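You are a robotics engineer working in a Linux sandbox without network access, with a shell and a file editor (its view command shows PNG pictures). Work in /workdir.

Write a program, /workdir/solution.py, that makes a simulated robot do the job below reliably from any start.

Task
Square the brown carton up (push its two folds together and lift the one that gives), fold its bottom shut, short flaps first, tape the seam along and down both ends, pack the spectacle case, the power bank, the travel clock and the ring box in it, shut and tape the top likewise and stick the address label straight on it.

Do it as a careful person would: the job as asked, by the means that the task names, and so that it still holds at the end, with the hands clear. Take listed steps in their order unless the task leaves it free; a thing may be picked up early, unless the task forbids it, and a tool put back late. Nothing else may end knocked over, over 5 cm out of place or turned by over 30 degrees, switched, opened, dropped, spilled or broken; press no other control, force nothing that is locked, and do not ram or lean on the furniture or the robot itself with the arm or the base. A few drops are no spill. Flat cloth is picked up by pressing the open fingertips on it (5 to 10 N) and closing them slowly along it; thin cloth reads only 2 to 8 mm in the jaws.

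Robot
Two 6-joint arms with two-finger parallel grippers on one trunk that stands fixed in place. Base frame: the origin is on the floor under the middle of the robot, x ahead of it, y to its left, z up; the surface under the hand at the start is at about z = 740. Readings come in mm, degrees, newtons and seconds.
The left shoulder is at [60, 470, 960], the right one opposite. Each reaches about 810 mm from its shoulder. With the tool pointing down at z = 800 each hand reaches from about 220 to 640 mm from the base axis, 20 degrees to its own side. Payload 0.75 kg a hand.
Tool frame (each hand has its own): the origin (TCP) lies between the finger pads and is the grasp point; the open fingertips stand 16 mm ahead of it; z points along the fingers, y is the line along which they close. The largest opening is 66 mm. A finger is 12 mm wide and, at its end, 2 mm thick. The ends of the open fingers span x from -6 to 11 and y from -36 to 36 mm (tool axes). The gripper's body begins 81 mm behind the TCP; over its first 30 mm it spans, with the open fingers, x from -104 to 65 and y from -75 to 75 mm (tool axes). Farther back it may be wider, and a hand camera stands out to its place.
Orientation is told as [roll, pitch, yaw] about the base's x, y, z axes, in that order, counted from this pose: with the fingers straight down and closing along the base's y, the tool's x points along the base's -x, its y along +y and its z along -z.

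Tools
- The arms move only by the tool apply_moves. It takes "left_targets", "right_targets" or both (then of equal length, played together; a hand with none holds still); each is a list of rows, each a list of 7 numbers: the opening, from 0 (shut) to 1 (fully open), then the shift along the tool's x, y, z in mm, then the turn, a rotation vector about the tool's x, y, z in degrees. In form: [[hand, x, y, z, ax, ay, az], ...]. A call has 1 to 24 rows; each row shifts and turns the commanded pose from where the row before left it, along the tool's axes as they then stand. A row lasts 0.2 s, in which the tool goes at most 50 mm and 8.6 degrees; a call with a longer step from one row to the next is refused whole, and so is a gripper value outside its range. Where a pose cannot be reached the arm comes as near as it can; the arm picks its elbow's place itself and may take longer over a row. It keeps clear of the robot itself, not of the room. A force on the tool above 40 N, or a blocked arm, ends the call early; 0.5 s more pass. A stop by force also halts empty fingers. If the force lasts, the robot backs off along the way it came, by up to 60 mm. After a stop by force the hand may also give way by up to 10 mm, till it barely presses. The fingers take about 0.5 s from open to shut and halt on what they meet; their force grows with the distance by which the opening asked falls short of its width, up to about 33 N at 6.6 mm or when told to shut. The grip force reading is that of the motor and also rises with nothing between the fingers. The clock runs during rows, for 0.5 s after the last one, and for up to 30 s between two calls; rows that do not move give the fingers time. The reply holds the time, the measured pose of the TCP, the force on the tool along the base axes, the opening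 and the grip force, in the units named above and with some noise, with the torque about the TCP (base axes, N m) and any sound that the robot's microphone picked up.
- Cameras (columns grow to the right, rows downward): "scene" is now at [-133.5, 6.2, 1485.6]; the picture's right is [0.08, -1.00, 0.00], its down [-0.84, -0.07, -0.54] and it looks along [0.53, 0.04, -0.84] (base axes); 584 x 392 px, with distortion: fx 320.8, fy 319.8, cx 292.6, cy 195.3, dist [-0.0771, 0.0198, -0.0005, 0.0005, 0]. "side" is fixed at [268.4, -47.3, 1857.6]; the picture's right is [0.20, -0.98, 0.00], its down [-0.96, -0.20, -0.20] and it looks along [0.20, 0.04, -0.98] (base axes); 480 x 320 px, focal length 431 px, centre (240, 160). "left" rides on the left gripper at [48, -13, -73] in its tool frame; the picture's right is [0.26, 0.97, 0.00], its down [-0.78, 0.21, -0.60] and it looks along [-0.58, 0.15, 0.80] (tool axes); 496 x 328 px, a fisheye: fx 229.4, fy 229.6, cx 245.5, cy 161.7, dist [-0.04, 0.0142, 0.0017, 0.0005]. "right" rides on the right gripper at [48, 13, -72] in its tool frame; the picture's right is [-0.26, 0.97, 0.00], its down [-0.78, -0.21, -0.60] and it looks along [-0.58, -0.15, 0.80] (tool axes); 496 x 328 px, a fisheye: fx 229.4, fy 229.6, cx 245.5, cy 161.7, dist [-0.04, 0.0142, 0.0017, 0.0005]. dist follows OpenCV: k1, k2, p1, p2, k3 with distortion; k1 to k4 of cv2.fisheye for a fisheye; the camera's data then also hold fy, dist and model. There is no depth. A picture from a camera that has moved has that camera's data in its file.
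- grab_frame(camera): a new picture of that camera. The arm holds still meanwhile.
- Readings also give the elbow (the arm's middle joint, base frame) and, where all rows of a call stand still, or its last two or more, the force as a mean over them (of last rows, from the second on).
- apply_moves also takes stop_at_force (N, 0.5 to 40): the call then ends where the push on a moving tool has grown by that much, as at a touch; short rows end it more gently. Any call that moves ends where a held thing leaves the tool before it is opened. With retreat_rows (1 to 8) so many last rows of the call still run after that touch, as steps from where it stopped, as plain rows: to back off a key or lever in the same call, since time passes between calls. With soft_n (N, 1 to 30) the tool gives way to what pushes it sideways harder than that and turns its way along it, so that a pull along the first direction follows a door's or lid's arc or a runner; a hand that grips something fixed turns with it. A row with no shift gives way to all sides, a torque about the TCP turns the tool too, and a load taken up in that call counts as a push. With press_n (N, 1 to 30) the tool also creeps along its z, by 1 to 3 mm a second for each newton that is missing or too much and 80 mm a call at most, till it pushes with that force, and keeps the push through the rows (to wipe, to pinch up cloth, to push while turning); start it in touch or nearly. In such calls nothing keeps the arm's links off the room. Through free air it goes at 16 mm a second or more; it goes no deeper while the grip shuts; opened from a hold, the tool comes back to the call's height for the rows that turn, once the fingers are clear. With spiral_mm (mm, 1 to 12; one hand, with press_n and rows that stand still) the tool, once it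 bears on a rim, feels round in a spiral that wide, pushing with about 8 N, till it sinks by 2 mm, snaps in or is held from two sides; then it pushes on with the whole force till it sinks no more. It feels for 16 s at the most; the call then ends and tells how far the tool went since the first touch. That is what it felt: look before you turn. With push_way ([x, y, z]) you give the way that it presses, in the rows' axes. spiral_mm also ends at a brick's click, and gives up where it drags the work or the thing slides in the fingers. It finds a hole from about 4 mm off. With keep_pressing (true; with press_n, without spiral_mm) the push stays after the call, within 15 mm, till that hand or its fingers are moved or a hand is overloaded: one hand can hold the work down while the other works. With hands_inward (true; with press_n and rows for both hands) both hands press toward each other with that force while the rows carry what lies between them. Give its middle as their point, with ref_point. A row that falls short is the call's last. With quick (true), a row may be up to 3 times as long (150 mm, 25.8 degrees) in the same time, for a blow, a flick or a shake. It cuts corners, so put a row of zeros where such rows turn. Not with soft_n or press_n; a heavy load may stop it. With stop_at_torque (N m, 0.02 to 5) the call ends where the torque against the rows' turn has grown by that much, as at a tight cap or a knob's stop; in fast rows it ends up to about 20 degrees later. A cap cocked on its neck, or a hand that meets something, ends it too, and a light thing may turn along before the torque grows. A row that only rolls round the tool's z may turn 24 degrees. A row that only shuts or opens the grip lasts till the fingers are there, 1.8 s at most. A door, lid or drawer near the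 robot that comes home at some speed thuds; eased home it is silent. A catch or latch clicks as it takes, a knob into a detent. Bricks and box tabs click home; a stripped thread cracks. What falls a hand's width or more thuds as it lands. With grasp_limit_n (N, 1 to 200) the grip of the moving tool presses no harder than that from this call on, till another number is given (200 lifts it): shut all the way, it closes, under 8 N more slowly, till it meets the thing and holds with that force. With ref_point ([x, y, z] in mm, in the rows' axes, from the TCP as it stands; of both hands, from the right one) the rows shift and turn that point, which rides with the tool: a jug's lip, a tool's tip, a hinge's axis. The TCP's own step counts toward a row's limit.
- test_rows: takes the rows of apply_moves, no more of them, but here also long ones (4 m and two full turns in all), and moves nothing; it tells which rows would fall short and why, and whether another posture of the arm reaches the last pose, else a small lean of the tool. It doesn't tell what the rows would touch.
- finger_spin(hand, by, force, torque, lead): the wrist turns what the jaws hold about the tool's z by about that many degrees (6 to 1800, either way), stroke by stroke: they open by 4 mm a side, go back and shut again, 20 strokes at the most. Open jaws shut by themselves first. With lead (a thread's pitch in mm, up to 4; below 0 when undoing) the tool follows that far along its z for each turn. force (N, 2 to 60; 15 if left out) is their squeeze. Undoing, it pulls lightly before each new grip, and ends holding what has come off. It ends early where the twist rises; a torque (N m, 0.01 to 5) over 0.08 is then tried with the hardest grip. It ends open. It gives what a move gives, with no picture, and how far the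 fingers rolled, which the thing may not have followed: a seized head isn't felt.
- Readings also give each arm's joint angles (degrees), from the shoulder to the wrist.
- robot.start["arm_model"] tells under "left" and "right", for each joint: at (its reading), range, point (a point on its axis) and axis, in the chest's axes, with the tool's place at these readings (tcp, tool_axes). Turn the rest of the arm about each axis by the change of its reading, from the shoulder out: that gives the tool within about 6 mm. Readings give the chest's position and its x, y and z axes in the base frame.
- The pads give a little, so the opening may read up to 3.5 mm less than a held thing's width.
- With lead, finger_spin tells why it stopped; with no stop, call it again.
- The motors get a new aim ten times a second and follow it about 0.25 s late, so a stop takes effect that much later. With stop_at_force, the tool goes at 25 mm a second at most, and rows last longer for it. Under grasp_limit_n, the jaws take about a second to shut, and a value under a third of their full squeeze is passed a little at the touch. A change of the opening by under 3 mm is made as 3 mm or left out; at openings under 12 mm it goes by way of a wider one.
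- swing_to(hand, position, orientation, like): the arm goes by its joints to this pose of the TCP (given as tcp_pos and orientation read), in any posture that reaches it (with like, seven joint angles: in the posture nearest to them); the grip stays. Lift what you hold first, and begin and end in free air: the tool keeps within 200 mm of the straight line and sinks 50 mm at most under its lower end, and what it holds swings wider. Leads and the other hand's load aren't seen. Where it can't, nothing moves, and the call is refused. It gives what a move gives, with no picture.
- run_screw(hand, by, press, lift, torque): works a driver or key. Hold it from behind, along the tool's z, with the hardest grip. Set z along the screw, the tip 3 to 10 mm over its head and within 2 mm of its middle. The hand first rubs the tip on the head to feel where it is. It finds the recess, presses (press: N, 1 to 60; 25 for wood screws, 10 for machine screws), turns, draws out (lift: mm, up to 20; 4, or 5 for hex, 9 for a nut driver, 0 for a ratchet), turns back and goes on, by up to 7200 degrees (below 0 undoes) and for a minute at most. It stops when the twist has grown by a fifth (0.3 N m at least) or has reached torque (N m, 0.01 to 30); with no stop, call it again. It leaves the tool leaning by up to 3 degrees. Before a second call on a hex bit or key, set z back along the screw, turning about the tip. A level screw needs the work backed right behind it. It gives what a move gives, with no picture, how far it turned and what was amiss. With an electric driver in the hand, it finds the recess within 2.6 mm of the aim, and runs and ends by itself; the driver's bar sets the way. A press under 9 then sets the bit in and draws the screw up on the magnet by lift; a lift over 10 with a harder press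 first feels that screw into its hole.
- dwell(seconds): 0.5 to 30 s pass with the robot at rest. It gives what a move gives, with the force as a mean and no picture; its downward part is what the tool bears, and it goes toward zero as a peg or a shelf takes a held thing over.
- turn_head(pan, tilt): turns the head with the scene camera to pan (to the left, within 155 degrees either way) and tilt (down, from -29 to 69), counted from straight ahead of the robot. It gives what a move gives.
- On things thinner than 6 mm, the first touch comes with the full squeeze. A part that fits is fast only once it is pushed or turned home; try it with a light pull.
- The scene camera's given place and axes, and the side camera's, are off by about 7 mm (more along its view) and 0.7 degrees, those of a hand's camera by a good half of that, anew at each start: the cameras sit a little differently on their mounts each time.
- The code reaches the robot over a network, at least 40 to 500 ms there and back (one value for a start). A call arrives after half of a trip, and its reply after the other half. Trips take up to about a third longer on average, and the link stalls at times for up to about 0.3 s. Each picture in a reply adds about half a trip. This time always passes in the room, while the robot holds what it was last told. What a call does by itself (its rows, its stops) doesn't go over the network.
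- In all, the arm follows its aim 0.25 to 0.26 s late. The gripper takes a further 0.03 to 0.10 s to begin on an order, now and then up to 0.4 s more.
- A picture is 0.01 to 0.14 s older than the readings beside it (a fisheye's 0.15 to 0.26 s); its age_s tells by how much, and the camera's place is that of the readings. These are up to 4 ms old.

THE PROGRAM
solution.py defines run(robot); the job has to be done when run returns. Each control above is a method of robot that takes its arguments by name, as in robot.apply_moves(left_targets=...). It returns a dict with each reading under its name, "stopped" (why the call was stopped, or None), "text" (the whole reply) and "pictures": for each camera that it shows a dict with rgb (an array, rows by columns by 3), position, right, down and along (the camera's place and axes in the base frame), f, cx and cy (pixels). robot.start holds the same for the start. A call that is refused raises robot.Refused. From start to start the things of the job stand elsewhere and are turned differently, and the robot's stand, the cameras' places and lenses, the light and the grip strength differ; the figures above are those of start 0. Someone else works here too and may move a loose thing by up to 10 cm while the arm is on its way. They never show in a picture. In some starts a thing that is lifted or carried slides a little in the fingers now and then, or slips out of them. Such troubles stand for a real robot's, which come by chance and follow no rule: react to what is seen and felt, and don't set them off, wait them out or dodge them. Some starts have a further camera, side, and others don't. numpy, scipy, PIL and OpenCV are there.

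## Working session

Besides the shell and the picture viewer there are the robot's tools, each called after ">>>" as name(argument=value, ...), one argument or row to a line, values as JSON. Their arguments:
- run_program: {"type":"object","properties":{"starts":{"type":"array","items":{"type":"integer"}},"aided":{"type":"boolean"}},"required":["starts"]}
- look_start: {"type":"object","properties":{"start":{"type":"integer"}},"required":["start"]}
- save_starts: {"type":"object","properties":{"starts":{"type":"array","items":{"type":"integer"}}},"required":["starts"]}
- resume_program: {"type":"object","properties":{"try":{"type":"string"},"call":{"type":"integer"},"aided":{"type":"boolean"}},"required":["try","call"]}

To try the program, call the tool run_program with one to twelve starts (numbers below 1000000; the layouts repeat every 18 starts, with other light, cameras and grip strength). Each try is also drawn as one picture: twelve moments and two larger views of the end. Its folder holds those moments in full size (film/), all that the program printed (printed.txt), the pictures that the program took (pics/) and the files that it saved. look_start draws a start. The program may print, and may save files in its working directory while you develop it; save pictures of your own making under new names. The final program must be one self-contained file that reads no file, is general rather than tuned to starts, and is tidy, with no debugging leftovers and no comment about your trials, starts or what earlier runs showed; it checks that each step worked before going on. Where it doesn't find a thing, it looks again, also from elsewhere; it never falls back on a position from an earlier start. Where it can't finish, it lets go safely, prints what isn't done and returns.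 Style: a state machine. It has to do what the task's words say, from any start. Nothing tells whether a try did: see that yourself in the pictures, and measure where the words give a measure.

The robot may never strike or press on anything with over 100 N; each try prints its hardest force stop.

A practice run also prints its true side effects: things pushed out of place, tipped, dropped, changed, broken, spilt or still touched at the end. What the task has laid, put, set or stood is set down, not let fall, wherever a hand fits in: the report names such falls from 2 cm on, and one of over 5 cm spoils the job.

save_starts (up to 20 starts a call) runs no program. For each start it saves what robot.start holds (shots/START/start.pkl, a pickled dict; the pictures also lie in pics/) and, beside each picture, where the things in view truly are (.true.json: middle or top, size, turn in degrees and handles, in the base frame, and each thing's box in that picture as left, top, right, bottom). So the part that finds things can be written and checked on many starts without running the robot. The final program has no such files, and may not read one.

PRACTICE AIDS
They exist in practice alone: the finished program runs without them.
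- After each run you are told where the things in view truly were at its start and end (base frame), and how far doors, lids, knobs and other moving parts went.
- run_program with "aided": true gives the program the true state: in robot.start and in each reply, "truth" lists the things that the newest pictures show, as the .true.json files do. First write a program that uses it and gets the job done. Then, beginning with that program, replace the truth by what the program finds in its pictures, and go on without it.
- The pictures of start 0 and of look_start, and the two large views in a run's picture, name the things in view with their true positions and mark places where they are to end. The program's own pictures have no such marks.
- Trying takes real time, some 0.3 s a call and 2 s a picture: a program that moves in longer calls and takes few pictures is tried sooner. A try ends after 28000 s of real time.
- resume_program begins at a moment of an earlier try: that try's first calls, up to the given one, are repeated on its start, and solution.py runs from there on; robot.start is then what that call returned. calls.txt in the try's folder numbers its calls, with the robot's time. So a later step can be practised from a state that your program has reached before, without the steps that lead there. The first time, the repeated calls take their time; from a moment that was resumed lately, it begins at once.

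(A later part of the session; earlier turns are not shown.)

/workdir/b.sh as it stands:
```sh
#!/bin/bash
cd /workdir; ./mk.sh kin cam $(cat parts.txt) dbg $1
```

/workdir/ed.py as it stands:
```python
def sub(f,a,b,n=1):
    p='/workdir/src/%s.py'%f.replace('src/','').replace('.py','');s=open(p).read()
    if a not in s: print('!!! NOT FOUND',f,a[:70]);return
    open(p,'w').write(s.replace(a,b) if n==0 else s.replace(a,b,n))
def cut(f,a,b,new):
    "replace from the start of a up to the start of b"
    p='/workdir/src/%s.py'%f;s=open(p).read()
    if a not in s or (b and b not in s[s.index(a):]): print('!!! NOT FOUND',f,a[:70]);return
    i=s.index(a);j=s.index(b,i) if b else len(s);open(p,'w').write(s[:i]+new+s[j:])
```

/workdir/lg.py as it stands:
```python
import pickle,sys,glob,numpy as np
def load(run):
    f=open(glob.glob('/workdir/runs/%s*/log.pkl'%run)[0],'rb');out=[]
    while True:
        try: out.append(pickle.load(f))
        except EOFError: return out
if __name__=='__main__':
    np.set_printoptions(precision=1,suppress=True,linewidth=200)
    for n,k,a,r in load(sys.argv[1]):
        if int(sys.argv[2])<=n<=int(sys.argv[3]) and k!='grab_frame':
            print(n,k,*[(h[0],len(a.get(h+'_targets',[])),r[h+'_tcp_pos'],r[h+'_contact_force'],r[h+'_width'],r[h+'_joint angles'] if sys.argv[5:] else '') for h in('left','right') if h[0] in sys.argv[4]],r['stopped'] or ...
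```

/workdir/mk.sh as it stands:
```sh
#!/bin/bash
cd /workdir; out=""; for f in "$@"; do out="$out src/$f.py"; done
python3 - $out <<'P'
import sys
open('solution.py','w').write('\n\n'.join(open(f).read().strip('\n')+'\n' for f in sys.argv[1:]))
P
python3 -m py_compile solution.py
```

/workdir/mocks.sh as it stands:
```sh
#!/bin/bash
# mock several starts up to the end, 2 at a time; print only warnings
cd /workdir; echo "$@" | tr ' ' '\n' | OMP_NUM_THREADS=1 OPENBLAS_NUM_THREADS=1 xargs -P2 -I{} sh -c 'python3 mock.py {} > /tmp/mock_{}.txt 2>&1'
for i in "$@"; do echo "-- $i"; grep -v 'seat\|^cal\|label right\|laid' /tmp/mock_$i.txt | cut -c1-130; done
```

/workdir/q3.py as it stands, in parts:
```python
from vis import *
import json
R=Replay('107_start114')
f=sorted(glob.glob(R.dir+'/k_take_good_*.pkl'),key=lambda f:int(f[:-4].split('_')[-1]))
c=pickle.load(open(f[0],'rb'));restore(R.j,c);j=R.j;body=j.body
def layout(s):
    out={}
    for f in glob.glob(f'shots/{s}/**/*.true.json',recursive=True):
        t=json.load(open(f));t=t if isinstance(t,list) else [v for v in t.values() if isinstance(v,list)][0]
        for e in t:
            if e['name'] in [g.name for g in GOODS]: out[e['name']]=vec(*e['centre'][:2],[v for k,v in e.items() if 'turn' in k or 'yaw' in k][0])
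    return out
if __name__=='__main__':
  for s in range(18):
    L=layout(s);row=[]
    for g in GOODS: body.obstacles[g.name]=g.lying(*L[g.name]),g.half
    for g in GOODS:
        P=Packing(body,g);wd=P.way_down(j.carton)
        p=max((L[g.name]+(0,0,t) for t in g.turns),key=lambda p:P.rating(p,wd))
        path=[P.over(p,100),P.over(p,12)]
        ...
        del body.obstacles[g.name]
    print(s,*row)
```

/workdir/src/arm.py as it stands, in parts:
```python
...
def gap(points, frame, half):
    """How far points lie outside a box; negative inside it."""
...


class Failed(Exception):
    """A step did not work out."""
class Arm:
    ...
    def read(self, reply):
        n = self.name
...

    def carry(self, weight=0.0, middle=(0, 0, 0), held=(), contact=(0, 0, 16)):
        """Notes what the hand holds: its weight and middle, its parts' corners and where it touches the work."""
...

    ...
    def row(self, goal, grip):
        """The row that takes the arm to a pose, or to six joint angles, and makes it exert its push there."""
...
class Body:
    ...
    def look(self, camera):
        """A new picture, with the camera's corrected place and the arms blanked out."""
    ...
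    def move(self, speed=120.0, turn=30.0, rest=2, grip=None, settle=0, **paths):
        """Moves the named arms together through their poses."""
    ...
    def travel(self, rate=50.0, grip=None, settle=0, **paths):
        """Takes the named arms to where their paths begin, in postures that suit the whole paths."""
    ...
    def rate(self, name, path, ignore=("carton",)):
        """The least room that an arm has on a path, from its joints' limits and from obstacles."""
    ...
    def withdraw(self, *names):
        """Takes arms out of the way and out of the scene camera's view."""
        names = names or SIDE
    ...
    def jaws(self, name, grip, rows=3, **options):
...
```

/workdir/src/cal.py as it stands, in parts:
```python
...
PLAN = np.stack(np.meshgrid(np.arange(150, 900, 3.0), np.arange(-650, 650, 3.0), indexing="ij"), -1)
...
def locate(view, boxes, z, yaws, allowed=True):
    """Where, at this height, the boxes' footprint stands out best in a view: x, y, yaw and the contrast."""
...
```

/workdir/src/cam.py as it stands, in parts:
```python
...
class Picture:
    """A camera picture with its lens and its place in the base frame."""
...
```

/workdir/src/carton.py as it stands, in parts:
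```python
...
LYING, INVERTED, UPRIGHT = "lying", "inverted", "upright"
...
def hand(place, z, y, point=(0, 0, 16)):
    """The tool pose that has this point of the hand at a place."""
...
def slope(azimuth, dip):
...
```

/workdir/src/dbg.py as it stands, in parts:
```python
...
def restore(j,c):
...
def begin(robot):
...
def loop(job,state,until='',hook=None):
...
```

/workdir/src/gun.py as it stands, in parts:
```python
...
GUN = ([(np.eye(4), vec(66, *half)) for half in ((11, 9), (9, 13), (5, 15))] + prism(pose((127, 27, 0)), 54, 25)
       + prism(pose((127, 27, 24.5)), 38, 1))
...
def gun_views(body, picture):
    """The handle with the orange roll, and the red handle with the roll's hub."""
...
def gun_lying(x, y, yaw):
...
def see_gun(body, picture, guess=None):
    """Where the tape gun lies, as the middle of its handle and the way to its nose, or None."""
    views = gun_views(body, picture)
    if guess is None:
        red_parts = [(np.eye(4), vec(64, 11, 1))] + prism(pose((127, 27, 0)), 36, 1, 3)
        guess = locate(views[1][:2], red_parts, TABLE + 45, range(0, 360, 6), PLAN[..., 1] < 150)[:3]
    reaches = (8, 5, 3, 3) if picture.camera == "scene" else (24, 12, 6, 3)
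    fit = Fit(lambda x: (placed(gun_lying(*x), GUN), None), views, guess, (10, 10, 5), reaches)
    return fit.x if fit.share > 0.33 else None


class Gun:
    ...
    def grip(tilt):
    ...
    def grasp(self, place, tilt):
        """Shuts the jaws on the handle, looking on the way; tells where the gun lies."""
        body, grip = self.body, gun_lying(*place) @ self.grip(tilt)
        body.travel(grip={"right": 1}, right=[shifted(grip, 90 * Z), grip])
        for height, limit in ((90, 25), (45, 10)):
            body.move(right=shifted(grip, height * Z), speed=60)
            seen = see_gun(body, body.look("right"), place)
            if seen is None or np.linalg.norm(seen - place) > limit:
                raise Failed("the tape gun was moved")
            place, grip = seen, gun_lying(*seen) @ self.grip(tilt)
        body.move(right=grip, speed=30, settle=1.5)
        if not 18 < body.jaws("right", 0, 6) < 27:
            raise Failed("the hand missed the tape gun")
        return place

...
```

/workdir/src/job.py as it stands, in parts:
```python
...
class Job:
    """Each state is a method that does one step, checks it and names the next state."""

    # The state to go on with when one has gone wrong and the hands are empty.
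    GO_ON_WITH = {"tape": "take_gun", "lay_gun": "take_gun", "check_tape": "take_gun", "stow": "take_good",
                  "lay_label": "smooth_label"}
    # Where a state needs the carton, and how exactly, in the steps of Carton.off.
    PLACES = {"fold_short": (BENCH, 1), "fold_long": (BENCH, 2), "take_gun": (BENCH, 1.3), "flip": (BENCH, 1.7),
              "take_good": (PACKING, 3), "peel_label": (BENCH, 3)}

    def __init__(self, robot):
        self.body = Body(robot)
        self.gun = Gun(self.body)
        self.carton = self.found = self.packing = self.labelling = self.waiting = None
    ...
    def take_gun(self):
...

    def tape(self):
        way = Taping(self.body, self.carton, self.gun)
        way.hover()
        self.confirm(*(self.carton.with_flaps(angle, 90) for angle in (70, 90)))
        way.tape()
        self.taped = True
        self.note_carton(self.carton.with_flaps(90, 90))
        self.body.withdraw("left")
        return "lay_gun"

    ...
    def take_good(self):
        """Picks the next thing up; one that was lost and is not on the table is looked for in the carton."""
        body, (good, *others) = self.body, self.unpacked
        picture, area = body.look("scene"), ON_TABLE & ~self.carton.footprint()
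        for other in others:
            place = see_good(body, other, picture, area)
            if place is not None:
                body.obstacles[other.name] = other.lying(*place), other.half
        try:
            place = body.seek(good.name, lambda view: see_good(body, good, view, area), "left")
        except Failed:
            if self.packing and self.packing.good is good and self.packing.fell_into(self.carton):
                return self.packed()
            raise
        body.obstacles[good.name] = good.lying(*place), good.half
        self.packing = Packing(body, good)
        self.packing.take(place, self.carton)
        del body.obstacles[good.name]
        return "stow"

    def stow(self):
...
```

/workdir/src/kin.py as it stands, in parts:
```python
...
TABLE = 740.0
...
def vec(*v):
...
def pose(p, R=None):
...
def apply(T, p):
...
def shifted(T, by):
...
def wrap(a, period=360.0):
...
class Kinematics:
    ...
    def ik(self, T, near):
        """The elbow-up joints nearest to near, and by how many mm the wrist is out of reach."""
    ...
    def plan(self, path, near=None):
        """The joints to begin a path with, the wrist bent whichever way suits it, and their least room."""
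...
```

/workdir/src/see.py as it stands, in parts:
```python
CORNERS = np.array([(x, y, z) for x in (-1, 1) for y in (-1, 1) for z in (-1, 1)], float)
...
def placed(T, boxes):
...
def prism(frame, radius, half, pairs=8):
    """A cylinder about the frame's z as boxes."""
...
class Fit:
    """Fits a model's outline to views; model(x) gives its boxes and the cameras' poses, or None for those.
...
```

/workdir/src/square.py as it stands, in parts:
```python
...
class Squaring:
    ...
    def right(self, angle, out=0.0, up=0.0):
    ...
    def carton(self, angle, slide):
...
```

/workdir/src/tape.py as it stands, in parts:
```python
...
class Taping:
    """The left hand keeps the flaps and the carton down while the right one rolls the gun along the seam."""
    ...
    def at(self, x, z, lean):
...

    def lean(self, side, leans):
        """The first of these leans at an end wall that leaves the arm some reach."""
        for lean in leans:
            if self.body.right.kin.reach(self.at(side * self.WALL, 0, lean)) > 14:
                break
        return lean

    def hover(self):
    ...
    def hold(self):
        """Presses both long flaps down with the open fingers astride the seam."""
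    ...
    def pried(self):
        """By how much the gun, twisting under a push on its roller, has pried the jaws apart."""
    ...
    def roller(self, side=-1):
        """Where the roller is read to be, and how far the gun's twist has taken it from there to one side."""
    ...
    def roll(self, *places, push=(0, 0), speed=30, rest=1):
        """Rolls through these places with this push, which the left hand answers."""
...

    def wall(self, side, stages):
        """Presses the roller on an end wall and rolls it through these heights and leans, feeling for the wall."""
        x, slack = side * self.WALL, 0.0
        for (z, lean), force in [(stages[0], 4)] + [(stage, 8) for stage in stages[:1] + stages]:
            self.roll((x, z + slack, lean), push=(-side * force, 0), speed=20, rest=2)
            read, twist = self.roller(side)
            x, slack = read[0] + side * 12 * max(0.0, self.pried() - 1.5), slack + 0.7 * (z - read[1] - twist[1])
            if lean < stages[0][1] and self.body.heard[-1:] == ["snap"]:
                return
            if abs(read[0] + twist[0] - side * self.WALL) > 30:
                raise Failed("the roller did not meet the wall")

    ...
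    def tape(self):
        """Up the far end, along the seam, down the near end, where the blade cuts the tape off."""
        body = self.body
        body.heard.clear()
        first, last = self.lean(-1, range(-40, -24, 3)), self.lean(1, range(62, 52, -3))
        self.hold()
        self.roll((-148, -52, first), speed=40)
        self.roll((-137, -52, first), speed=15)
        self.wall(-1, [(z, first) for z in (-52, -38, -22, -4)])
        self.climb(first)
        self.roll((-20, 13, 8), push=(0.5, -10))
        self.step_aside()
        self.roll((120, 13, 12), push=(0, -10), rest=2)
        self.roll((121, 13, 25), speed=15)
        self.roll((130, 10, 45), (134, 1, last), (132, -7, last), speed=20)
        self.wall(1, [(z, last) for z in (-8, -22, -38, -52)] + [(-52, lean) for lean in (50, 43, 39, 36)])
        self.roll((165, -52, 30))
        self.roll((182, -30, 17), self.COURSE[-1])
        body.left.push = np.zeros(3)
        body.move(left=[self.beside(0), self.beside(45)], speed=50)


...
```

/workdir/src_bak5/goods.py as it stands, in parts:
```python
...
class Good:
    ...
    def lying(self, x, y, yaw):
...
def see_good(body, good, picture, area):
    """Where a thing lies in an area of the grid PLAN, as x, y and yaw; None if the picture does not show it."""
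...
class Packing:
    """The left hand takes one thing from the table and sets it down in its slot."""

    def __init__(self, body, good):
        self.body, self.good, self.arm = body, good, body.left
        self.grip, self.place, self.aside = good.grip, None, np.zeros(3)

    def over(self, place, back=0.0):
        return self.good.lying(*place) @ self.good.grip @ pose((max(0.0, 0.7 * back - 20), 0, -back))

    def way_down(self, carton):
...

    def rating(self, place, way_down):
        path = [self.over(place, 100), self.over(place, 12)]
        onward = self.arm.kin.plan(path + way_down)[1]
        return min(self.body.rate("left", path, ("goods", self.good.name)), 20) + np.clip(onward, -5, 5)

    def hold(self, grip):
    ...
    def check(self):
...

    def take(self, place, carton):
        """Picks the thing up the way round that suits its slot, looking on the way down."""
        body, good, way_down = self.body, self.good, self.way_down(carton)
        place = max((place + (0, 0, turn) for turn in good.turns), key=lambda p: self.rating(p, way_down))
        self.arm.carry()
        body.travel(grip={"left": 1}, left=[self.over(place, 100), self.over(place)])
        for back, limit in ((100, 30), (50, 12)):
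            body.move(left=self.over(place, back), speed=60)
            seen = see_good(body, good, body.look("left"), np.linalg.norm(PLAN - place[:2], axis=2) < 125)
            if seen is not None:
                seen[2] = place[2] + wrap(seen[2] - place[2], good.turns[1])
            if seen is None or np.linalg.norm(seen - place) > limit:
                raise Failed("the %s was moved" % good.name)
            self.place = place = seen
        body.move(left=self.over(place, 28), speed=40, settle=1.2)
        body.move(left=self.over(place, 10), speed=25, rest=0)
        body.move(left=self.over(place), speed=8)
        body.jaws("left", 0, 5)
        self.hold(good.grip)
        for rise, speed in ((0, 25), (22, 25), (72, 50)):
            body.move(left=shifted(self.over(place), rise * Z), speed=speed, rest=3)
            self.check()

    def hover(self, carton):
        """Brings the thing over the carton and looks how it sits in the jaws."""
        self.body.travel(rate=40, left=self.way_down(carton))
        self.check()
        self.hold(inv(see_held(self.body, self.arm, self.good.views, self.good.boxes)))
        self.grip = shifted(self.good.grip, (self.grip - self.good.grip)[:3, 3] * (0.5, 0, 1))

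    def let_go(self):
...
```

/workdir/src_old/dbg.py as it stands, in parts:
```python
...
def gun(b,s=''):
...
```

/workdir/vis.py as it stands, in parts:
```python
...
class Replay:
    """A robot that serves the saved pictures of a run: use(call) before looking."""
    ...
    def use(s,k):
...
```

```bash
cd /workdir && python3 - <<'E'
from ed import sub
import re
def rep(f,a,b):
    s=open(f).read(); assert s.count(a)==1,(f,a,s.count(a)); open(f,'w').write(s.replace(a,b))
g='src/goods.py'
rep(g,'''    def __init__(self, body, good):
        self.body, self.good, self.arm = body, good, body.left
        self.grip, self.place, self.aside = good.grip, None, np.zeros(3)

    def over(self, place, back=0.0):
        return self.good.lying(*place) @ self.good.grip @ pose((max(0.0, 0.7 * back - 20), 0, -back))
''','''    def __init__(self, body, good, place, grip=None):
        self.body, self.good, self.arm, self.place = body, good, body.left, place
        self.grip, self.aside = good.grip if grip is None else grip, np.zeros(3)

    def over(self, place, back=0.0):
        return self.good.lying(*place) @ self.grip @ pose((max(0.0, 0.7 * back - 20), 0, -back))
''')
rep(g,'''    def rating(self, place, way_down):
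        path = [self.over(place, 100), self.over(place, 12)]
        onward = self.arm.kin.plan(path + way_down)[1]
        return min(self.body.rate("left", path, ("goods", self.good.name)), 20) + np.clip(onward, -5, 5)
''','''    def room(self, place):
        """The arm's room for taking the thing there; near full stretch the force readings are of no use."""
        path = [self.over(place, 100), self.over(place, 12)]
        reach = min(map(self.arm.kin.reach, path)) - 20
        return min(self.body.rate("left", path, ("goods", self.good.name)), reach, 20)

    def ways_round(self, place):
        return [place + (0, 0, turn) for turn in self.good.turns]

    def best_room(self, place):
        return max(map(self.room, self.ways_round(place)))

    def rating(self, place, way_down):
        room, onward = self.room(place), self.arm.kin.plan([self.over(place, 100), self.over(place, 12)] + way_down)[1]
        return room + np.clip(onward, -5, 5) * (room > 8)

    def free(self, place):
        """How far the thing would be from the others if it lay there."""
        outline = apply(self.good.lying(*place), self.good.half * np.vstack([CORNERS, CORNERS * (0, 1, 1)]))
        return min(gap(outline, *box).min() for key, box in self.body.obstacles.items()
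                   if key not in ("goods", self.good.name))
''')
s=open(g).read()
a=s.index('    def take(self, place, carton):');b=s.index('    def hover(self, carton):')
s=s[:a]+'''    def grasp(self, place):
        """Shuts the jaws on the thing, looking on the way down."""
        body, good = self.body, self.good
        self.arm.carry()
        body.travel(grip={"left": 1}, left=[self.over(place, 100), self.over(place)])
        for back, limit in ((100, 30), (50, 12)):
            body.move(left=self.over(place, back), speed=60)
            seen = see_good(body, good, body.look("left"), np.linalg.norm(PLAN - place[:2], axis=2) < 125)
            if seen is not None:
                seen[2] = place[2] + wrap(seen[2] - place[2], good.turns[1])
            if seen is None or np.linalg.norm(seen - place) > limit:
                raise Failed("the %s was moved" % good.name)
            self.place = place = seen
        body.move(left=self.over(place, 28), speed=40, settle=1.2)
        body.move(left=self.over(place, 10), speed=25, rest=0)
        body.move(left=self.over(place), speed=8)
        body.jaws("left", 0, 5)
        self.hold(self.grip)

    def take(self, carton):
        """Picks the thing up the way round that suits its slot."""
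        way_down = self.way_down(carton)
        self.grasp(max(self.ways_round(self.place), key=lambda place: self.rating(place, way_down)))
        for rise, speed in ((0, 25), (22, 25), (72, 50)):
            self.body.move(left=shifted(self.over(self.place), rise * Z), speed=speed, rest=3)
            self.check()

    def rearrange(self):
        """Shifts and turns a thing that lies awkwardly, with whichever grip reaches it, until its own grip does."""
        body = self.body
        grips = [hand((0, 0, 13), slope(0, 65), flip * Y, (0, 0, 0)) for flip in (-1, 1)]
        helper, place = max(((Packing(body, self.good, self.place, grip), place) for grip in grips
                             for place in self.ways_round(self.place)), key=lambda way: way[0].room(way[1]))
        targets = [np.clip(place + (x, y, turn), (280, 200, -720), (640, 480, 720))
                   for x in (-60, 0, 40) for y in (-40, 0, 40) for turn in (-35, 0, 35)]
        target = max(targets, key=lambda p: min(helper.room(p), self.best_room(p), self.free(p), 15)
                     + min(self.free((p + place) / 2), 5) - np.linalg.norm(p - place) / 25)
        helper.grasp(place)
        body.move(left=[shifted(helper.over(p), 8 * Z) for p in (helper.place, target)], speed=35, turn=20, settle=2)
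        helper.check()
        body.move(left=helper.over(target), speed=8)
        helper.let_go()
        body.move(left=[helper.over(target, back) for back in (28, 100)], speed=60)
        body.withdraw("left")

'''+s[b:]
open(g,'w').write(s)
j='src/job.py'
rep(j,'''        self.packing = Packing(body, good)
        self.packing.take(place, self.carton)
        del body.obstacles[good.name]
        return "stow"
''','''        self.packing = Packing(body, good, place)
        if self.packing.best_room(place) < 3 and self.visits["rearrange"] < 2:
            return "rearrange"
        self.packing.take(self.carton)
        del body.obstacles[good.name]
        return "stow"

    def rearrange(self):
        self.packing.rearrange()
        return "take_good"
''')
rep(j,'''"stow": "take_good",
                  "lay_label"''','''"stow": "take_good",
                  "rearrange": "take_good", "lay_label"''')
t='src/tape.py'
rep(t,'''    def lean(self, side, leans):
        """The first of these leans at an end wall that leaves the arm some reach."""
        for lean in leans:
            if self.body.right.kin.reach(self.at(side * self.WALL, 0, lean)) > 14:
''','''    def lean(self, x, leans):
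        """The first of these leans at an end wall that leaves the arm some reach."""
        for lean in leans:
            if self.body.right.kin.reach(self.at(x, 0, lean)) > 14:
''')
rep(t,'''    def wall(self, side, stages):
        """Presses the roller on an end wall and rolls it through these heights and leans, feeling for the wall."""
        x, slack = side * self.WALL, 0.0
''','''    def wall(self, x, stages):
        """Presses the roller from x on to an end wall and rolls it through these heights and leans, by feel."""
        side, slack = np.sign(x), 0.0
''')
rep(t,'''            if abs(read[0] + twist[0] - side * self.WALL) > 30:''','''            if abs(read[0] + twist[0] - side * self.WALL) > 30 or read[1] + twist[1] > z + 25:''')
rep(t,'''    def tape(self):
''','''    def descend(self):
        """Takes the roller over the second edge, farther out while it still rides on the top, and down the wall."""
        self.roll((121, 13, 25), speed=15)
        way = [(131, 10, 45)]
        for tries, x in enumerate((134, 143, 152), 1):
            lean = self.lean(x + 2.5, range(62, 52, -3))
            self.roll(*way, (x + 2, 1, lean), (x, -7, lean), speed=20, rest=2)
            if self.roller()[0][1] + 12 * self.pried() < -3.5:
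                down = [(z, lean) for z in [-8] * tries + [-22, -38, -52]]
                return self.wall(x + 2.5, down + [(-52, lean) for lean in (50, 43, 39, 36)])
            way = [(x + 5, 4, lean)]
        raise Failed("the roller did not get over the edge")

    def tape(self):
''')
rep(t,'''first, last = self.lean(-1, range(-40, -24, 3)), self.lean(1, range(62, 52, -3))''','''first = self.lean(-self.WALL, range(-40, -24, 3))''')
rep(t,'self.wall(-1, [','self.wall(-self.WALL, [')
rep(t,'''        self.roll((121, 13, 25), speed=15)
        self.roll((130, 10, 45), (134, 1, last), (132, -7, last), speed=20)
        self.wall(1, [(z, last) for z in (-8, -22, -38, -52)] + [(-52, lean) for lean in (50, 43, 39, 36)])
''','''        self.descend()
''')
E
grep -n "Packing\|\.wall\|Taping" src/dbg.py | head; ./b.sh whole; cat > q4.py <<'E'
from q3 import *
import time
R2=Replay('107_start114');c=pickle.load(open(glob.glob(R2.dir+'/k_tape_*.pkl')[0],'rb'));restore(R2.j,c)
W=Taping(R2.j.body,R2.j.carton,R2.j.gun);k=R2.j.body.right.kin
for x in(134,143,152):
    l=W.lean(x+2.5,range(62,52,-3));print(x,l,k.ik(W.at(x+2,1,l),vec(100,47,42,-68,98,21))[0].round())
for d in sorted(glob.glob('runs/099_*')+glob.glob('runs/107_*')):
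    import re
    v=[(int(m[3])-int(m[1]),float(m[4])) for m in re.findall(r'#\d+ \[ *(-?\d+) +(-?\d+) +(-?\d+)\] \[ *-?\d+ +(-?\d+)\] (\S+)',open(d+'/notes.txt').read()) if abs(int(m[0]))>100 and int(m[1])<-3]
    print(max(a for a,b in v),end=' ')
E
python3 q4.py
```

```text
43:    if type(robot).__name__=='Mock': robot.body=j.body;robot.job=j;globals()['is_taped']=lambda *a:True;Taping.roller=lambda s,side=0:((inv(s.rim)@s.body.right.goal@s.body.right.grasp@np.r_[ROLLER,1])[:3:2],vec(0,0))
62:wrap_method(Taping,'roll',None,roll_note)
134 62 [102.  41.  56. -69.  91.  27.]
143 62 [103.  43.  53. -69.  92.  26.]
152 62 [103.  45.  49. -69.  93.  25.]
1 1 1 2 2 1 2 2 2 0 2 3 5 2 
```

```bash
cd /workdir; sed -n '/^class Picture/,/def project/p' src/cam.py | head -24; grep -n "def look" -A14 src/arm.py | cut -d- -f2-; python3 - <<'E'
import glob,re,numpy as np
sc,rt=[],[]
for d in glob.glob('runs/09*_start*')+glob.glob('runs/08*_start*')+glob.glob('runs/107_*'):
    try: t=open(d+'/notes.txt').read()
    except: continue
    for m in re.finditer(r'== take_gun.*?\n(.*?)(?=^==)',t,re.S|re.M):
        for f in re.finditer(r'fit (\w+) \[ *(\d\d\d)\.\d* +(-\d\d\d)\.\d* +(\S+) *\] (\S+)/(\d+)',m.group(1)):
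            (sc if f[1]=='scene' else rt).append((float(f[5]),int(f[6])))
for v in(sc,rt): v=np.array(v);print(len(v),np.percentile(v[:,0],(0,2,10,50)),np.percentile(v[:,1],(0,2,10,50)))
E
```

```text
class Picture:
    """A camera picture with its lens and its place in the base frame."""

    def __init__(self, data):
        self.rgb = np.asarray(data["rgb"])
        axes = np.column_stack([data["right"], data["down"], data["along"]])
        u, _, v = np.linalg.svd(axes)
        self.T = pose(data["position"], u @ v)
        self.focal = vec(data["f"], data.get("fy", data["f"]))
        self.centre = vec(data["cx"], data["cy"])
        self.dist = np.asarray(data.get("dist", np.zeros(5)), float)
        self.fisheye = data.get("model") == "fisheye"
        self.size = vec(self.rgb.shape[1], self.rgb.shape[0])
        self.clear = np.zeros(self.rgb.shape[:2], np.float32)
        self.clear[2:-2, 2:-2] = 1
        if self.fisheye:
            v, u = np.indices(self.clear.shape)
            self.clear[np.hypot(u - self.centre[0], v - self.centre[1]) > 0.485 * self.size[0]] = 0

    def shows(self, pixels):
        u, v = np.round(np.clip(pixels, 0, self.size - 1)).astype(int).T
        return self.clear[v, u] > 0

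    def project(self, points, T=None):
113:    def look(self, camera):
        """A new picture, with the camera's corrected place and the arms blanked out."""
        if camera in self.arms:
            self.wait(0.5)
        picture = Picture(self.robot.grab_frame(camera=camera)["pictures"][camera])
        picture.camera, picture.given = camera, picture.T
        if camera in self.arms:
            arm = self.arms[camera]
            picture.angles = arm.angles
            picture.given = inv(arm.nominal.fk(arm.angles)) @ picture.T
            picture.T = arm.kin.fk(arm.q) @ picture.given @ arm.mount
        else:
            picture.T = picture.T @ self.head
        for arm in self.arms.values():
            T, joints, _ = arm.kin.chain(arm.q)
3 [0.88   0.8812 0.886  0.91  ] [79.   79.16 79.8  83.  ]
6 [0.78  0.78  0.78  0.825] [162.  162.5 164.5 185. ]
```

```bash
cd /workdir && cat > q5.py <<'E'
from vis import *
import re,json,vis
from PIL import Image
sc,rt=[],[]
for d in glob.glob('runs/0[789]*_start*')+glob.glob('runs/107_*'):
    try: t=open(d+'/notes.txt').read()
    except: continue
    for m in re.finditer(r'== take_gun.*?\n(.*?)(?=^==)',t,re.S|re.M):
        for f in re.finditer(r'fit (\w+) \[([^\]]*)\] (\S+)/(\d+)',m.group(1)):
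            x=[float(a) for a in f[2].split()]
            if len(x)==3 and x[1]<-300: (sc if f[1]=='scene' else rt).append((float(f[3]),int(f[4])))
for v in(sc,rt): v=np.array(v);print(len(v),np.percentile(v[:,0],(0,2,10,50)),np.percentile(v[:,1],(0,2,10,50)))
R=Replay('107_start5003');c=pickle.load(open(sorted(glob.glob(R.dir+'/k_take_gun_*.pkl'))[0],'rb'));restore(R.j,c);body=R.j.body
for n in('268_scene','271_right','283_right','295_right'):
    d=json.load(open(f'runs/106_start5003/pics/{n}.json'));d['rgb']=np.asarray(Image.open(f'runs/106_start5003/pics/{n}.png').convert('RGB'))
    P=Picture(d);P.camera=n[4:];P.given=P.T
    if P.camera=='scene':P.T=P.T@body.head
    views=gun_views(body,P)
    red_parts=[(np.eye(4),vec(64,11,1))]+prism(pose((127,27,0)),36,1,3)
    g=locate(views[1][:2],red_parts,TABLE+45,range(0,360,6),PLAN[...,1]<150)
    fit=Fit(lambda x:(placed(gun_lying(*x),GUN),None),views,g[:3],(10,10,5),(8,5,3,3) if P.camera=='scene' else (24,12,6,3))
    print(n,g.round(2),fit.x.round(),round(fit.share,2),fit.agreed)
E
python3 q5.py 2>&1 | grep -v "^    fit"
```

```text
3 [0.9 0.9 0.9 0.9] [79.  79.2 79.8 83. ]
6 [0.8 0.8 0.8 0.8] [162.  162.5 164.5 185. ]
268_scene [ 321.  -491.   294.     0.4] [ 316. -473.  300.] 0.23 10
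271_right [ 396.  -593.   114.     0.3] [ 396. -590.  118.] 0.52 25
283_right [ 402.  -590.   120.     0.3] [ 401. -592.  119.] 0.46 22
295_right [ 396.  -593.   114.     0.3] [ 397. -590.  118.] 0.52 25
```

```bash
cd /workdir && grep -A4 "== take_gun" runs/099_start72/notes.txt | head -6; cat > q6.py <<'E'
from vis import *
import io,contextlib
out=[]
for d in sorted(glob.glob('runs/099_*')):
    R=Replay(d[5:])
    for f in sorted(glob.glob(R.dir+'/k_take_gun_*.pkl')):
        c=pickle.load(open(f,'rb'));restore(R.j,c);body=R.j.body
        ks=[k for k,i in enumerate(R.grabs) if R.log[i][0]>=c['n']][:3];guess=None;row=[]
        for k in ks:
            cam=R.log[R.grabs[k]][2]['camera']
            with contextlib.redirect_stdout(io.StringIO()):
                P=R.use(k).look(cam);views=gun_views(body,P)
                if guess is None:
                    g=locate(views[1][:2],[(np.eye(4),vec(64,11,1))]+prism(pose((127,27,0)),36,1,3),TABLE+45,range(0,360,6),PLAN[...,1]<150);guess=g[:3];row.append('c%.2f'%g[3])
                fit=Fit(lambda x:(placed(gun_lying(*x),GUN),None),views,guess,(10,10,5),(8,5,3,3) if cam=='scene' else (24,12,6,3));guess=fit.x
            row.append('%s%.2f/%d'%(cam[0],fit.share,fit.agreed))
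        print(d[-2:],*row,end=' | ')
    print()
E
python3 q6.py 2>&1 | grep -v "^    fit"
```

```text
== take_gun 197
  gun scene [ 375.8 -491.9   48.8] 0.85/78
  gun off wall 0.0 [ 376. -492.   49.]
  gun right [ 377.2 -490.5   48.7] 0.82/179
  gun right [ 376.8 -490.9   48.7] 0.87/206
--
72 c0.83 s0.85/78 s0.84/77 r0.82/179 | 72 c0.83 s0.88/81 s0.86/78 r0.83/178 | 
73 c0.85 s0.91/95 s0.91/95 r0.76/154 | 73 c0.85 s0.91/96 s0.88/93 r0.78/158 | 
74 c0.85 s0.83/84 s0.86/87 r0.81/160 | 74 c0.85 s0.85/84 s0.86/87 r0.79/157 | 
75 c0.85 s0.96/95 s0.93/91 r0.81/167 | 75 c0.85 s0.92/91 s0.90/89 r0.81/164 | 
76 c0.85 s0.92/96 s0.94/98 r0.76/150 | 76 c0.85 s0.91/95 s0.93/97 r0.78/156 | 
77 c0.82 s0.90/76 s0.87/71 r0.83/176 | 77 c0.82 s0.89/75 s0.89/75 r0.83/176 | 
81 c0.81 s0.83/71 s0.82/70 r0.70/128 | 81 c0.82 s0.82/73 s0.83/74 r0.81/174 | 
83 c0.82 s0.88/86 s0.84/82 r0.73/169 | 83 c0.82 s0.86/84 s0.86/84 r0.73/165 | 
84 c0.82 s0.78/50 s0.75/48 r0.60/132 | 84 c0.81 s0.84/54 s0.83/53 r0.59/130 | 
85 c0.80 s0.84/56 s0.85/57 r0.70/151 | 85 c0.81 s0.78/52 s0.76/51 r0.71/159 | 
87 c0.82 s0.88/58 s0.88/58 r0.83/183 | 87 c0.81 s0.86/57 s0.91/60 r0.84/187 | 
88 c0.81 s0.68/45 s0.75/48 r0.71/130 | 88 c0.82 s0.71/47 s0.80/53 r0.74/157 | 
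```

```bash
cd /workdir && grep -n "obstacles\[\|obstacles = \|obstacles.pop\|del .*obstacles" src/{arm,cal,job,gun,label,square}.py | cut -c1-170; python3 - <<'E'
def rep(f,a,b):
    s=open(f).read(); assert s.count(a)==1,(f,a,s.count(a)); open(f,'w').write(s.replace(a,b))
g='src/gun.py'
rep(g,'''        guess = locate(views[1][:2], red_parts, TABLE + 45, range(0, 360, 6), PLAN[..., 1] < 150)[:3]
''','''        *guess, contrast = locate(views[1][:2], red_parts, TABLE + 45, range(0, 360, 6), PLAN[..., 1] < 150)
        if contrast < 0.52:
            return None
''')
rep(g,'''    """Where the tape gun lies, as the middle of its handle and the way to its nose, or None."""''','''    """Where the tape gun lies flat, as the middle of its handle and the way to its nose, or None."""''')
E
./b.sh whole; cat > q7.py <<'E'
from vis import *
import io,contextlib
for d in sorted(glob.glob('runs/099_*')):
    R=Replay(d[5:])
    c=pickle.load(open(sorted(glob.glob(R.dir+'/k_take_gun_*.pkl'))[0],'rb'));restore(R.j,c);body=R.j.body;gun=R.j.gun
    row=[]
    with contextlib.redirect_stdout(io.StringIO()):
        k=[k for k,i in enumerate(R.grabs) if R.log[i][0]>=c['n']][0]
        place=see_gun(body,R.use(k).look('scene'))
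        for t in(12,45):
            G=gun_lying(*place)@gun.grip(t);row.append('%.0f'%body.rate('right',[shifted(G,90*Z),G],()))
        for k in [k for k,i in enumerate(R.grabs) if R.log[i][2]['camera']=='right'][:6]:
            P=R.use(k).look('right');v=gun_views(body,P)
            g=locate(v[1][:2],[(np.eye(4),vec(64,11,1))]+prism(pose((127,27,0)),36,1,3),TABLE+45,range(0,360,6),PLAN[...,1]<150)
            row.append('%.2f%s'%(g[3],'+' if np.linalg.norm(g[:3]-place)<25 else '-'))
    print(d[-2:],place.round(),*row)
G=gun_lying(396,-590,118)
print([body.rate('right',[shifted(G@gun.grip(t),90*Z),G@gun.grip(t)],()) for t in(12,45)],list(body.obstacles))
E
python3 q7.py
```

```text
src/arm.py:98:        self.obstacles = {"deck": (pose((0, 0, 733)), vec(180, 700, 100)),
src/job.py:48:        self.carton, self.body.obstacles["carton"] = carton, carton.bounds()
src/job.py:53:        body.obstacles["carton"], middle = guesses[0].bounds(), guesses[0].middle
src/job.py:95:        body.obstacles["table"] = pose((500, 0, TABLE + 30)), vec(500, 700, 60)
src/job.py:100:        del body.obstacles["table"]
src/job.py:211:                body.obstacles[other.name] = other.lying(*place), other.half
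src/job.py:218:        body.obstacles[good.name] = good.lying(*place), good.half
src/job.py:223:        del body.obstacles[good.name]
src/square.py:103:    body.obstacles["carton"] = way.carton(92, way.shift).bounds()
72 [ 376. -492.   49.] -55 -50 0.63- 0.00- 0.65+ 0.01- 0.00- 0.01-
73 [ 361. -478.   45.] -55 -50 0.68+ 0.00- 0.66+ 0.05- 0.00- 0.10-
74 [ 377. -472.   40.] -55 -50 0.69+ 0.00- 0.52+ 0.21- 0.00- 0.19-
75 [ 339. -492.   41.] -55 -50 0.64+ 0.00- 0.46- 0.28- 0.23- 0.26-
76 [ 358. -457.   46.] -55 -50 0.68+ 0.00- 0.68+ 0.00- 0.00- 0.07-
77 [ 456. -460.   47.] -55 -50 0.74+ 0.23- 0.45- 0.00- 0.00- 0.00-
81 [ 332. -527.   54.] -55 -50 0.63- 0.00- 0.67- 0.17- 0.01- 0.15-
83 [ 425. -497.   46.] -55 -50 0.70+ 0.00- 0.44- 0.28- 0.00- 0.31-
84 [ 465. -447.   50.] -55 -50 0.74+ 0.29- 0.29- 0.24- 0.00- 0.25-
85 [ 429. -473.   65.] -55 -50 0.74+ 0.20- 0.53- 0.00- 0.00- 0.19-
87 [ 397. -487.   55.] -55 -50 0.74+ 0.00- 0.50- 0.31- 0.00- 0.30-
88 [ 401. -514.   55.] -55 -50 0.69+ 0.00- 0.49- 0.00- 0.00- 0.03-
[np.float64(-54.65036161174078), np.float64(-72.46436674637425)] ['deck', 'wall', 'leaflet', 'goods', 'tools', 'carton']
```

```bash
cd /workdir && sed -i "s/G\],()))/G],('tools',)))/; s/gun.grip(t)\],()) for/gun.grip(t)],('tools',)) for/; s/\[:6\]:/[:0]:/" q7.py && python3 q7.py | tr '\n' ';'; sed -n 98,104p src/arm.py
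```

```text
72 [ 376. -492.   49.] 20 25;73 [ 361. -478.   45.] 20 25;74 [ 377. -472.   40.] 20 25;75 [ 339. -492.   41.] 20 22;76 [ 358. -457.   46.] 20 25;77 [ 456. -460.   47.] 20 25;81 [ 332. -527.   54.] 20 -3;83 [ 425. -497.   46.] 20 25;84 [ 465. -447.   50.] 20 25;85 [ 429. -473.   65.] 20 25;87 [ 397. -487.   55.] 20 25;88 [ 401. -514.   55.] 20 10;[np.float64(-33.442460027516745), np.float64(-72.46436674637425)] ['deck', 'wall', 'leaflet', 'goods', 'tools', 'carton'];        self.obstacles = {"deck": (pose((0, 0, 733)), vec(180, 700, 100)),
                          "wall": (pose((0, -840, 1000)), vec(1000, 200, 600)),
                          "leaflet": (pose((815, 0, 840)), vec(100, 200, 200)),
                          "goods": (pose((500, 420, 675)), vec(250, 250, 100)),
                          "tools": (pose((550, -500, 715)), vec(250, 230, 100))}

    def update(self, reply):
```

```bash
cd /workdir && python3 - <<'E'
def rep(f,a,b):
    s=open(f).read(); assert s.count(a)==1,(f,a,s.count(a)); open(f,'w').write(s.replace(a,b))
rep('src/gun.py','''        body.travel(grip={"right": 1}, right=[shifted(grip, 90 * Z), grip])
''','''        path = [shifted(grip, 90 * Z), grip]
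        if body.rate("right", path, ("tools", "carton")) < -8:
            raise Failed("the hand has no room to take the tape gun")
        body.travel(grip={"right": 1}, right=path)
''')
E
ls src; f=$(ls -t src/e*.py | head -1); echo $f; cat $f | head -30; sed -n 36,58p src/dbg.py | cut -c1-200; ./b.sh whole; ./mocks.sh 6 13 2>&1 | tail -8
```

```text
arm.py
cal.py
cam.py
carry.py
carton.py
dbg.py
e27.py
e28.py
e29.py
e30.py
e31.py
e32.py
e33.py
e34.py
e35.py
e36.py
e37.py
e38.py
e39.py
e40.py
e41.py
e42.py
e43.py
e44.py
e45.py
e46.py
e47.py
e48.py
e49.py
fold.py
goods.py
gun.py
job.py
kin.py
label.py
main.py
see.py
square.py
tape.py
whole.py
src/e49.py
def run(robot):
    j,state=begin(robot);b=j.body;dropped=set();j.mishaps.clear()
    def hook(s):
        g=j.unpacked[0].name
        if s=='stow' and g not in dropped:
            dropped.add(g)
            if g=='ring box':
                j.packing.hover(j.carton);b.move(left=j.packing.way_down(j.carton)[2],speed=45)
            else: b.move(left=shifted(b.left.goal,35*Z))
            b.play({'left':[(b.left.goal,1)]*3});b.play({'left':[(b.left.goal,0)]*4});print('dropped',g,b.robot.n)
    # the head's camera is blind once: the carton has to be found from elsewhere
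    real=see_carton;blind=[]
    def see(body,picture,*a,**k):
        if blind and picture.camera=='scene': blind.pop();return None
        return real(body,picture,*a,**k)
    globals()['see_carton']=see;print(j.carton.x.round(),j.find().x.round())
    print(loop(j,state,'fold_short',hook),j.undone)
def note(*a): print(*a,file=open('notes.txt','a'))
def save(j,name):
    b=j.body;spy=b.robot
    pickle.dump(dict(t=spy.moved['t'],n=spy.at,job=freeze(j),body=freeze(b),name=name,tcp=spy.moved['right_tcp_pos']+spy.moved['left_tcp_pos']),open('k_%s_%d.pkl'%(name,spy.at),'wb'))
    note('==',name,spy.at)
def begin(robot):
    spy=Spy(robot);j=Job(spy);spy.b=j.body
    if type(robot).__name__=='Mock': robot.body=j.body;robot.job=j;globals()['is_taped']=lambda *a:True;Taping.roller=lambda s,side=0:((inv(s.rim)@s.body.right.goal@s.body.right.grasp@np.r_[ROLLER,1])
    if spy.t==0: return j,'start'
    best=None
    for f in [robot.file] if type(robot).__name__=='Mock' else sorted(glob.glob('/workdir/runs/*/k_*.pkl'),reverse=True):
        try: c=pickle.load(open(f,'rb'))
        except Exception: continue
        d=abs(c['t']-spy.t)+np.linalg.norm(np.subtract(c['tcp'],list(robot.start['right_tcp_pos'])+list(robot.start['left_tcp_pos'])))
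        if best is None or d<best[0]-.05: best=(d,f,c)
    d,f,c=best;assert d<14,'NO CHECKPOINT';restore(j,c);spy.n=spy.at=c['n'];j.body.update(robot.start);world(j.body,j.carton)
    print('resumed',f[14:],round(d,1));return j,c['name']
def wrap_method(cls,name,before=None,after=None):
    f=getattr(cls,name)
    def g(s,*a,**k):
        before and before(s,*a,**k);r=f(s,*a,**k);after and after(s,r,*a,**k);return r
    setattr(cls,name,g)
wrap_method(Job,'find',lambda j,*g,**k:world(j.body,(g or [j.carton])[0]),lambda j,r,*a,**k:note('  see',r.stance,*r.x.round().astype(int)))
-- 6
done
mock done t=1265 calls=601
-- 13
done
mock done t=1182 calls=561
```

```bash
cd /workdir && ls runs/107_start114/k_ta* runs/107_start5003/k_tape* runs/107_start5003/k_take_good* | xargs -n1 basename | tr '\n' ' '; cat > src/e50.py <<'E'
def run(robot):
    j,state=begin(robot);b=j.body;j.mishaps.clear()
    if state=='tape':
        real=Taping.descend
        def descend(s):
            s.rim=s.rim@pose((-16,0,0));real(s)
        Taping.descend=descend
        print(loop(j,state,'flip' if j.carton.stance==INVERTED else 'peel_label'),j.undone)
        return
    real=Packing.best_room;forced=set()
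    def best(s,place):
        r=real(s,place)
        if s.good.name not in forced: forced.add(s.good.name);print(s.good.name,'room',round(r));return -5
        return r
    Packing.best_room=best
    def hook(s):
        if s in('rearrange','stow'): print(s,j.packing.place.round(),b.robot.n)
    print(loop(j,state,'fold_short',hook),j.undone)
E
./b.sh e50
```

```text
k_take_good_302.pkl k_take_good_339.pkl k_take_gun_184.pkl k_tape_200.pkl k_take_good_298.pkl k_take_good_339.pkl k_take_good_376.pkl k_take_good_416.pkl k_tape_198.pkl k_tape_529.pkl k_tape_571.pkl 
```

>>> resume_program(
  try="107_start114",
  call=302,
)

```text
start 114: the program ran to its end; ended at 1140 s after 237 calls; force stops 0; side effects: none; picture: runs/111_start114/film.png
truly, at the start (base frame, mm): spectacle case middle [370.0, 235.0, 757.0], turned -2.0 degrees; brown carton inside top [400.0, 45.0, 828.0], turned -90.0 degrees; power bank middle [542.0, 338.0, 751.0], turned -18.0 degrees; travel clock middle [447.0, 411.0, 753.0], turned -180.0 degrees; ring box middle [301.0, 352.0, 757.0], turned -109.0 degrees; address label middle [605.0, -410.0, 815.0], turned -90.0 degrees; brown carton back bottom flap middle [351.0, -125.0, 752.0], turned to 0.0 degrees (shut 90.0, open 0.0); brown carton front bottom flap middle [351.0, 45.0, 742.0], turned to 0.0 degrees (shut 90.0, open 0.0); brown carton back wall middle [445.0, -125.0, 752.0], turned to 178.0 degrees (shut 90.0, open 0.0); brown carton left bottom flap middle [355.0, 80.0, 749.0], turned to 0.0 degrees (shut 90.0, open 0.0); brown carton left wall middle [445.0, 80.0, 749.0], turned to 2.0 degrees (shut 90.0, open 0.0); brown carton back top flap middle [539.0, -125.0, 752.0], turned to 0.0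 degrees (shut 90.0, open 0.0); brown carton front top flap middle [539.0, 45.0, 742.0], turned to 0.0 degrees (shut 90.0, open 0.0); brown carton left top flap middle [535.0, 80.0, 749.0], turned to 0.0 degrees (shut 90.0, open 0.0); red tape gun middle [411.0, -396.0, 769.0], turned 45.0 degrees
truly, at the end (base frame, mm): brown carton middle [373.0, -102.0, 792.0], turned 169.0 degrees; spectacle case middle [379.0, -16.0, 762.0], turned -100.0 degrees; brown carton inside top [391.0, -17.0, 748.0], turned 169.0 degrees; power bank middle [455.0, -31.0, 758.0], turned 168.0 degrees; travel clock middle [321.0, -5.0, 760.0], turned -102.0 degrees; ring box middle [382.0, -15.0, 796.0], turned 168.0 degrees; address label middle [605.0, -410.0, 815.0], turned -90.0 degrees
truly, parts that move: brown carton back bottom flap turns from 90 (shut) to 0 (open) degrees: 0 at the start, 0 to 90.3 on the way, 90 at the end; brown carton front bottom flap turns from 90 (shut) to 0 (open) degrees: 0 at the start, 0 to 90.3 on the way, 90 at the end; brown carton back wall turns from 90 (shut) to 0 (open) degrees: 178 at the start, 45 to 178 on the way, 91.4 at the end; brown carton left bottom flap turns from 90 (shut) to 0 (open) degrees: 0 at the start, -1 to 148.3 on the way, 89.7 at the end; brown carton left wall turns from 90 (shut) to 0 (open) degrees: 2 at the start, 2 to 135 on the way, 88.6 at the end; brown carton back top flap turns from 90 (shut) to 0 (open) degrees: 0 at the start, 0 to 1.8 on the way, 0.5 at the end; brown carton front top flap turns from 90 (shut) to 0 (open) degrees: 0 at the start, -0.5 to 1.5 on the way, 0.2 at the end; brown carton left top flap turns from 90 (shut) to 0 (open) degrees: 0 at the start, 0 to 0 on the way, -0 at the end
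resumed 107_start114/k_take_good_302.pkl 1.3
spectacle case room 20
rearrange [362. 243.   3.] 304
stow [361. 243.   3.] 341
power bank room 0
rearrange [534. 341. 162.] 366
stow [532. 341. 127.] 405
travel clock room 20
rearrange [439. 414.  -1.] 424
stow [438. 415.  91.] 461
ring box room 20
rearrange [294. 354.  69.] 484
stow [294. 353.  69.] 521
fold_short ['fold the top shut', 'tape the top', 'stick the label on straight']
```

>>> resume_program(
  try="107_start114",
  call=200,
)

```text
start 114: the program ran to its end; ended at 658 s after 78 calls; force stops 0; side effects: none; picture: runs/112_start114/film.png
truly, at the start (base frame, mm): spectacle case middle [370.0, 235.0, 757.0], turned -2.0 degrees; brown carton inside top [400.0, 45.0, 828.0], turned -90.0 degrees; power bank middle [542.0, 338.0, 751.0], turned -18.0 degrees; travel clock middle [447.0, 411.0, 753.0], turned -180.0 degrees; ring box middle [301.0, 352.0, 757.0], turned -109.0 degrees; address label middle [605.0, -410.0, 815.0], turned -90.0 degrees; brown carton back bottom flap middle [351.0, -125.0, 752.0], turned to 0.0 degrees (shut 90.0, open 0.0); brown carton front bottom flap middle [351.0, 45.0, 742.0], turned to 0.0 degrees (shut 90.0, open 0.0); brown carton back wall middle [445.0, -125.0, 752.0], turned to 178.0 degrees (shut 90.0, open 0.0); brown carton left bottom flap middle [355.0, 80.0, 749.0], turned to 0.0 degrees (shut 90.0, open 0.0); brown carton left wall middle [445.0, 80.0, 749.0], turned to 2.0 degrees (shut 90.0, open 0.0); brown carton back top flap middle [539.0, -125.0, 752.0], turned to 0.0 degrees (shut 90.0, open 0.0); brown carton front top flap middle [539.0, 45.0, 742.0], turned to 0.0 degrees (shut 90.0, open 0.0); brown carton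 left top flap middle [535.0, 80.0, 749.0], turned to 0.0 degrees (shut 90.0, open 0.0); red tape gun middle [411.0, -396.0, 769.0], turned 45.0 degrees
truly, at the end (base frame, mm): brown carton middle [322.0, -163.0, 876.0], turned -36.0 degrees; spectacle case middle [368.0, 240.0, 757.0], turned 1.0 degrees; brown carton inside top [373.0, -93.0, 921.0], turned -36.0 degrees; power bank middle [542.0, 338.0, 751.0], turned -18.0 degrees; travel clock middle [447.0, 411.0, 753.0], turned -180.0 degrees; ring box middle [301.0, 352.0, 757.0], turned -109.0 degrees; address label middle [605.0, -410.0, 815.0], turned -90.0 degrees
truly, parts that move: brown carton back bottom flap turns from 90 (shut) to 0 (open) degrees: 0 at the start, 0 to 90.3 on the way, 90.2 at the end; brown carton front bottom flap turns from 90 (shut) to 0 (open) degrees: 0 at the start, 0 to 90.3 on the way, 90.2 at the end; brown carton back wall turns from 90 (shut) to 0 (open) degrees: 178 at the start, 45 to 178 on the way, 91.4 at the end; brown carton left bottom flap turns from 90 (shut) to 0 (open) degrees: 0 at the start, -1 to 148.3 on the way, 90.1 at the end; brown carton left wall turns from 90 (shut) to 0 (open) degrees: 2 at the start, 2 to 135 on the way, 88.6 at the end; brown carton back top flap turns from 90 (shut) to 0 (open) degrees: 0 at the start, 0 to 1.5 on the way, 0.2 at the end; brown carton front top flap turns from 90 (shut) to 0 (open) degrees: 0 at the start, -0.5 to 1.5 on the way, 0.6 at the end; brown carton left top flap turns from 90 (shut) to 0 (open) degrees: 0 at the start, 0 to 0 on the way, 0 at the end
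resumed 107_start114/k_tape_200.pkl 0.4
flip ['pack the spectacle case', 'pack the power bank', 'pack the travel clock', 'pack the ring box', 'fold the top shut', 'tape the top', 'stick the label on straight']
```

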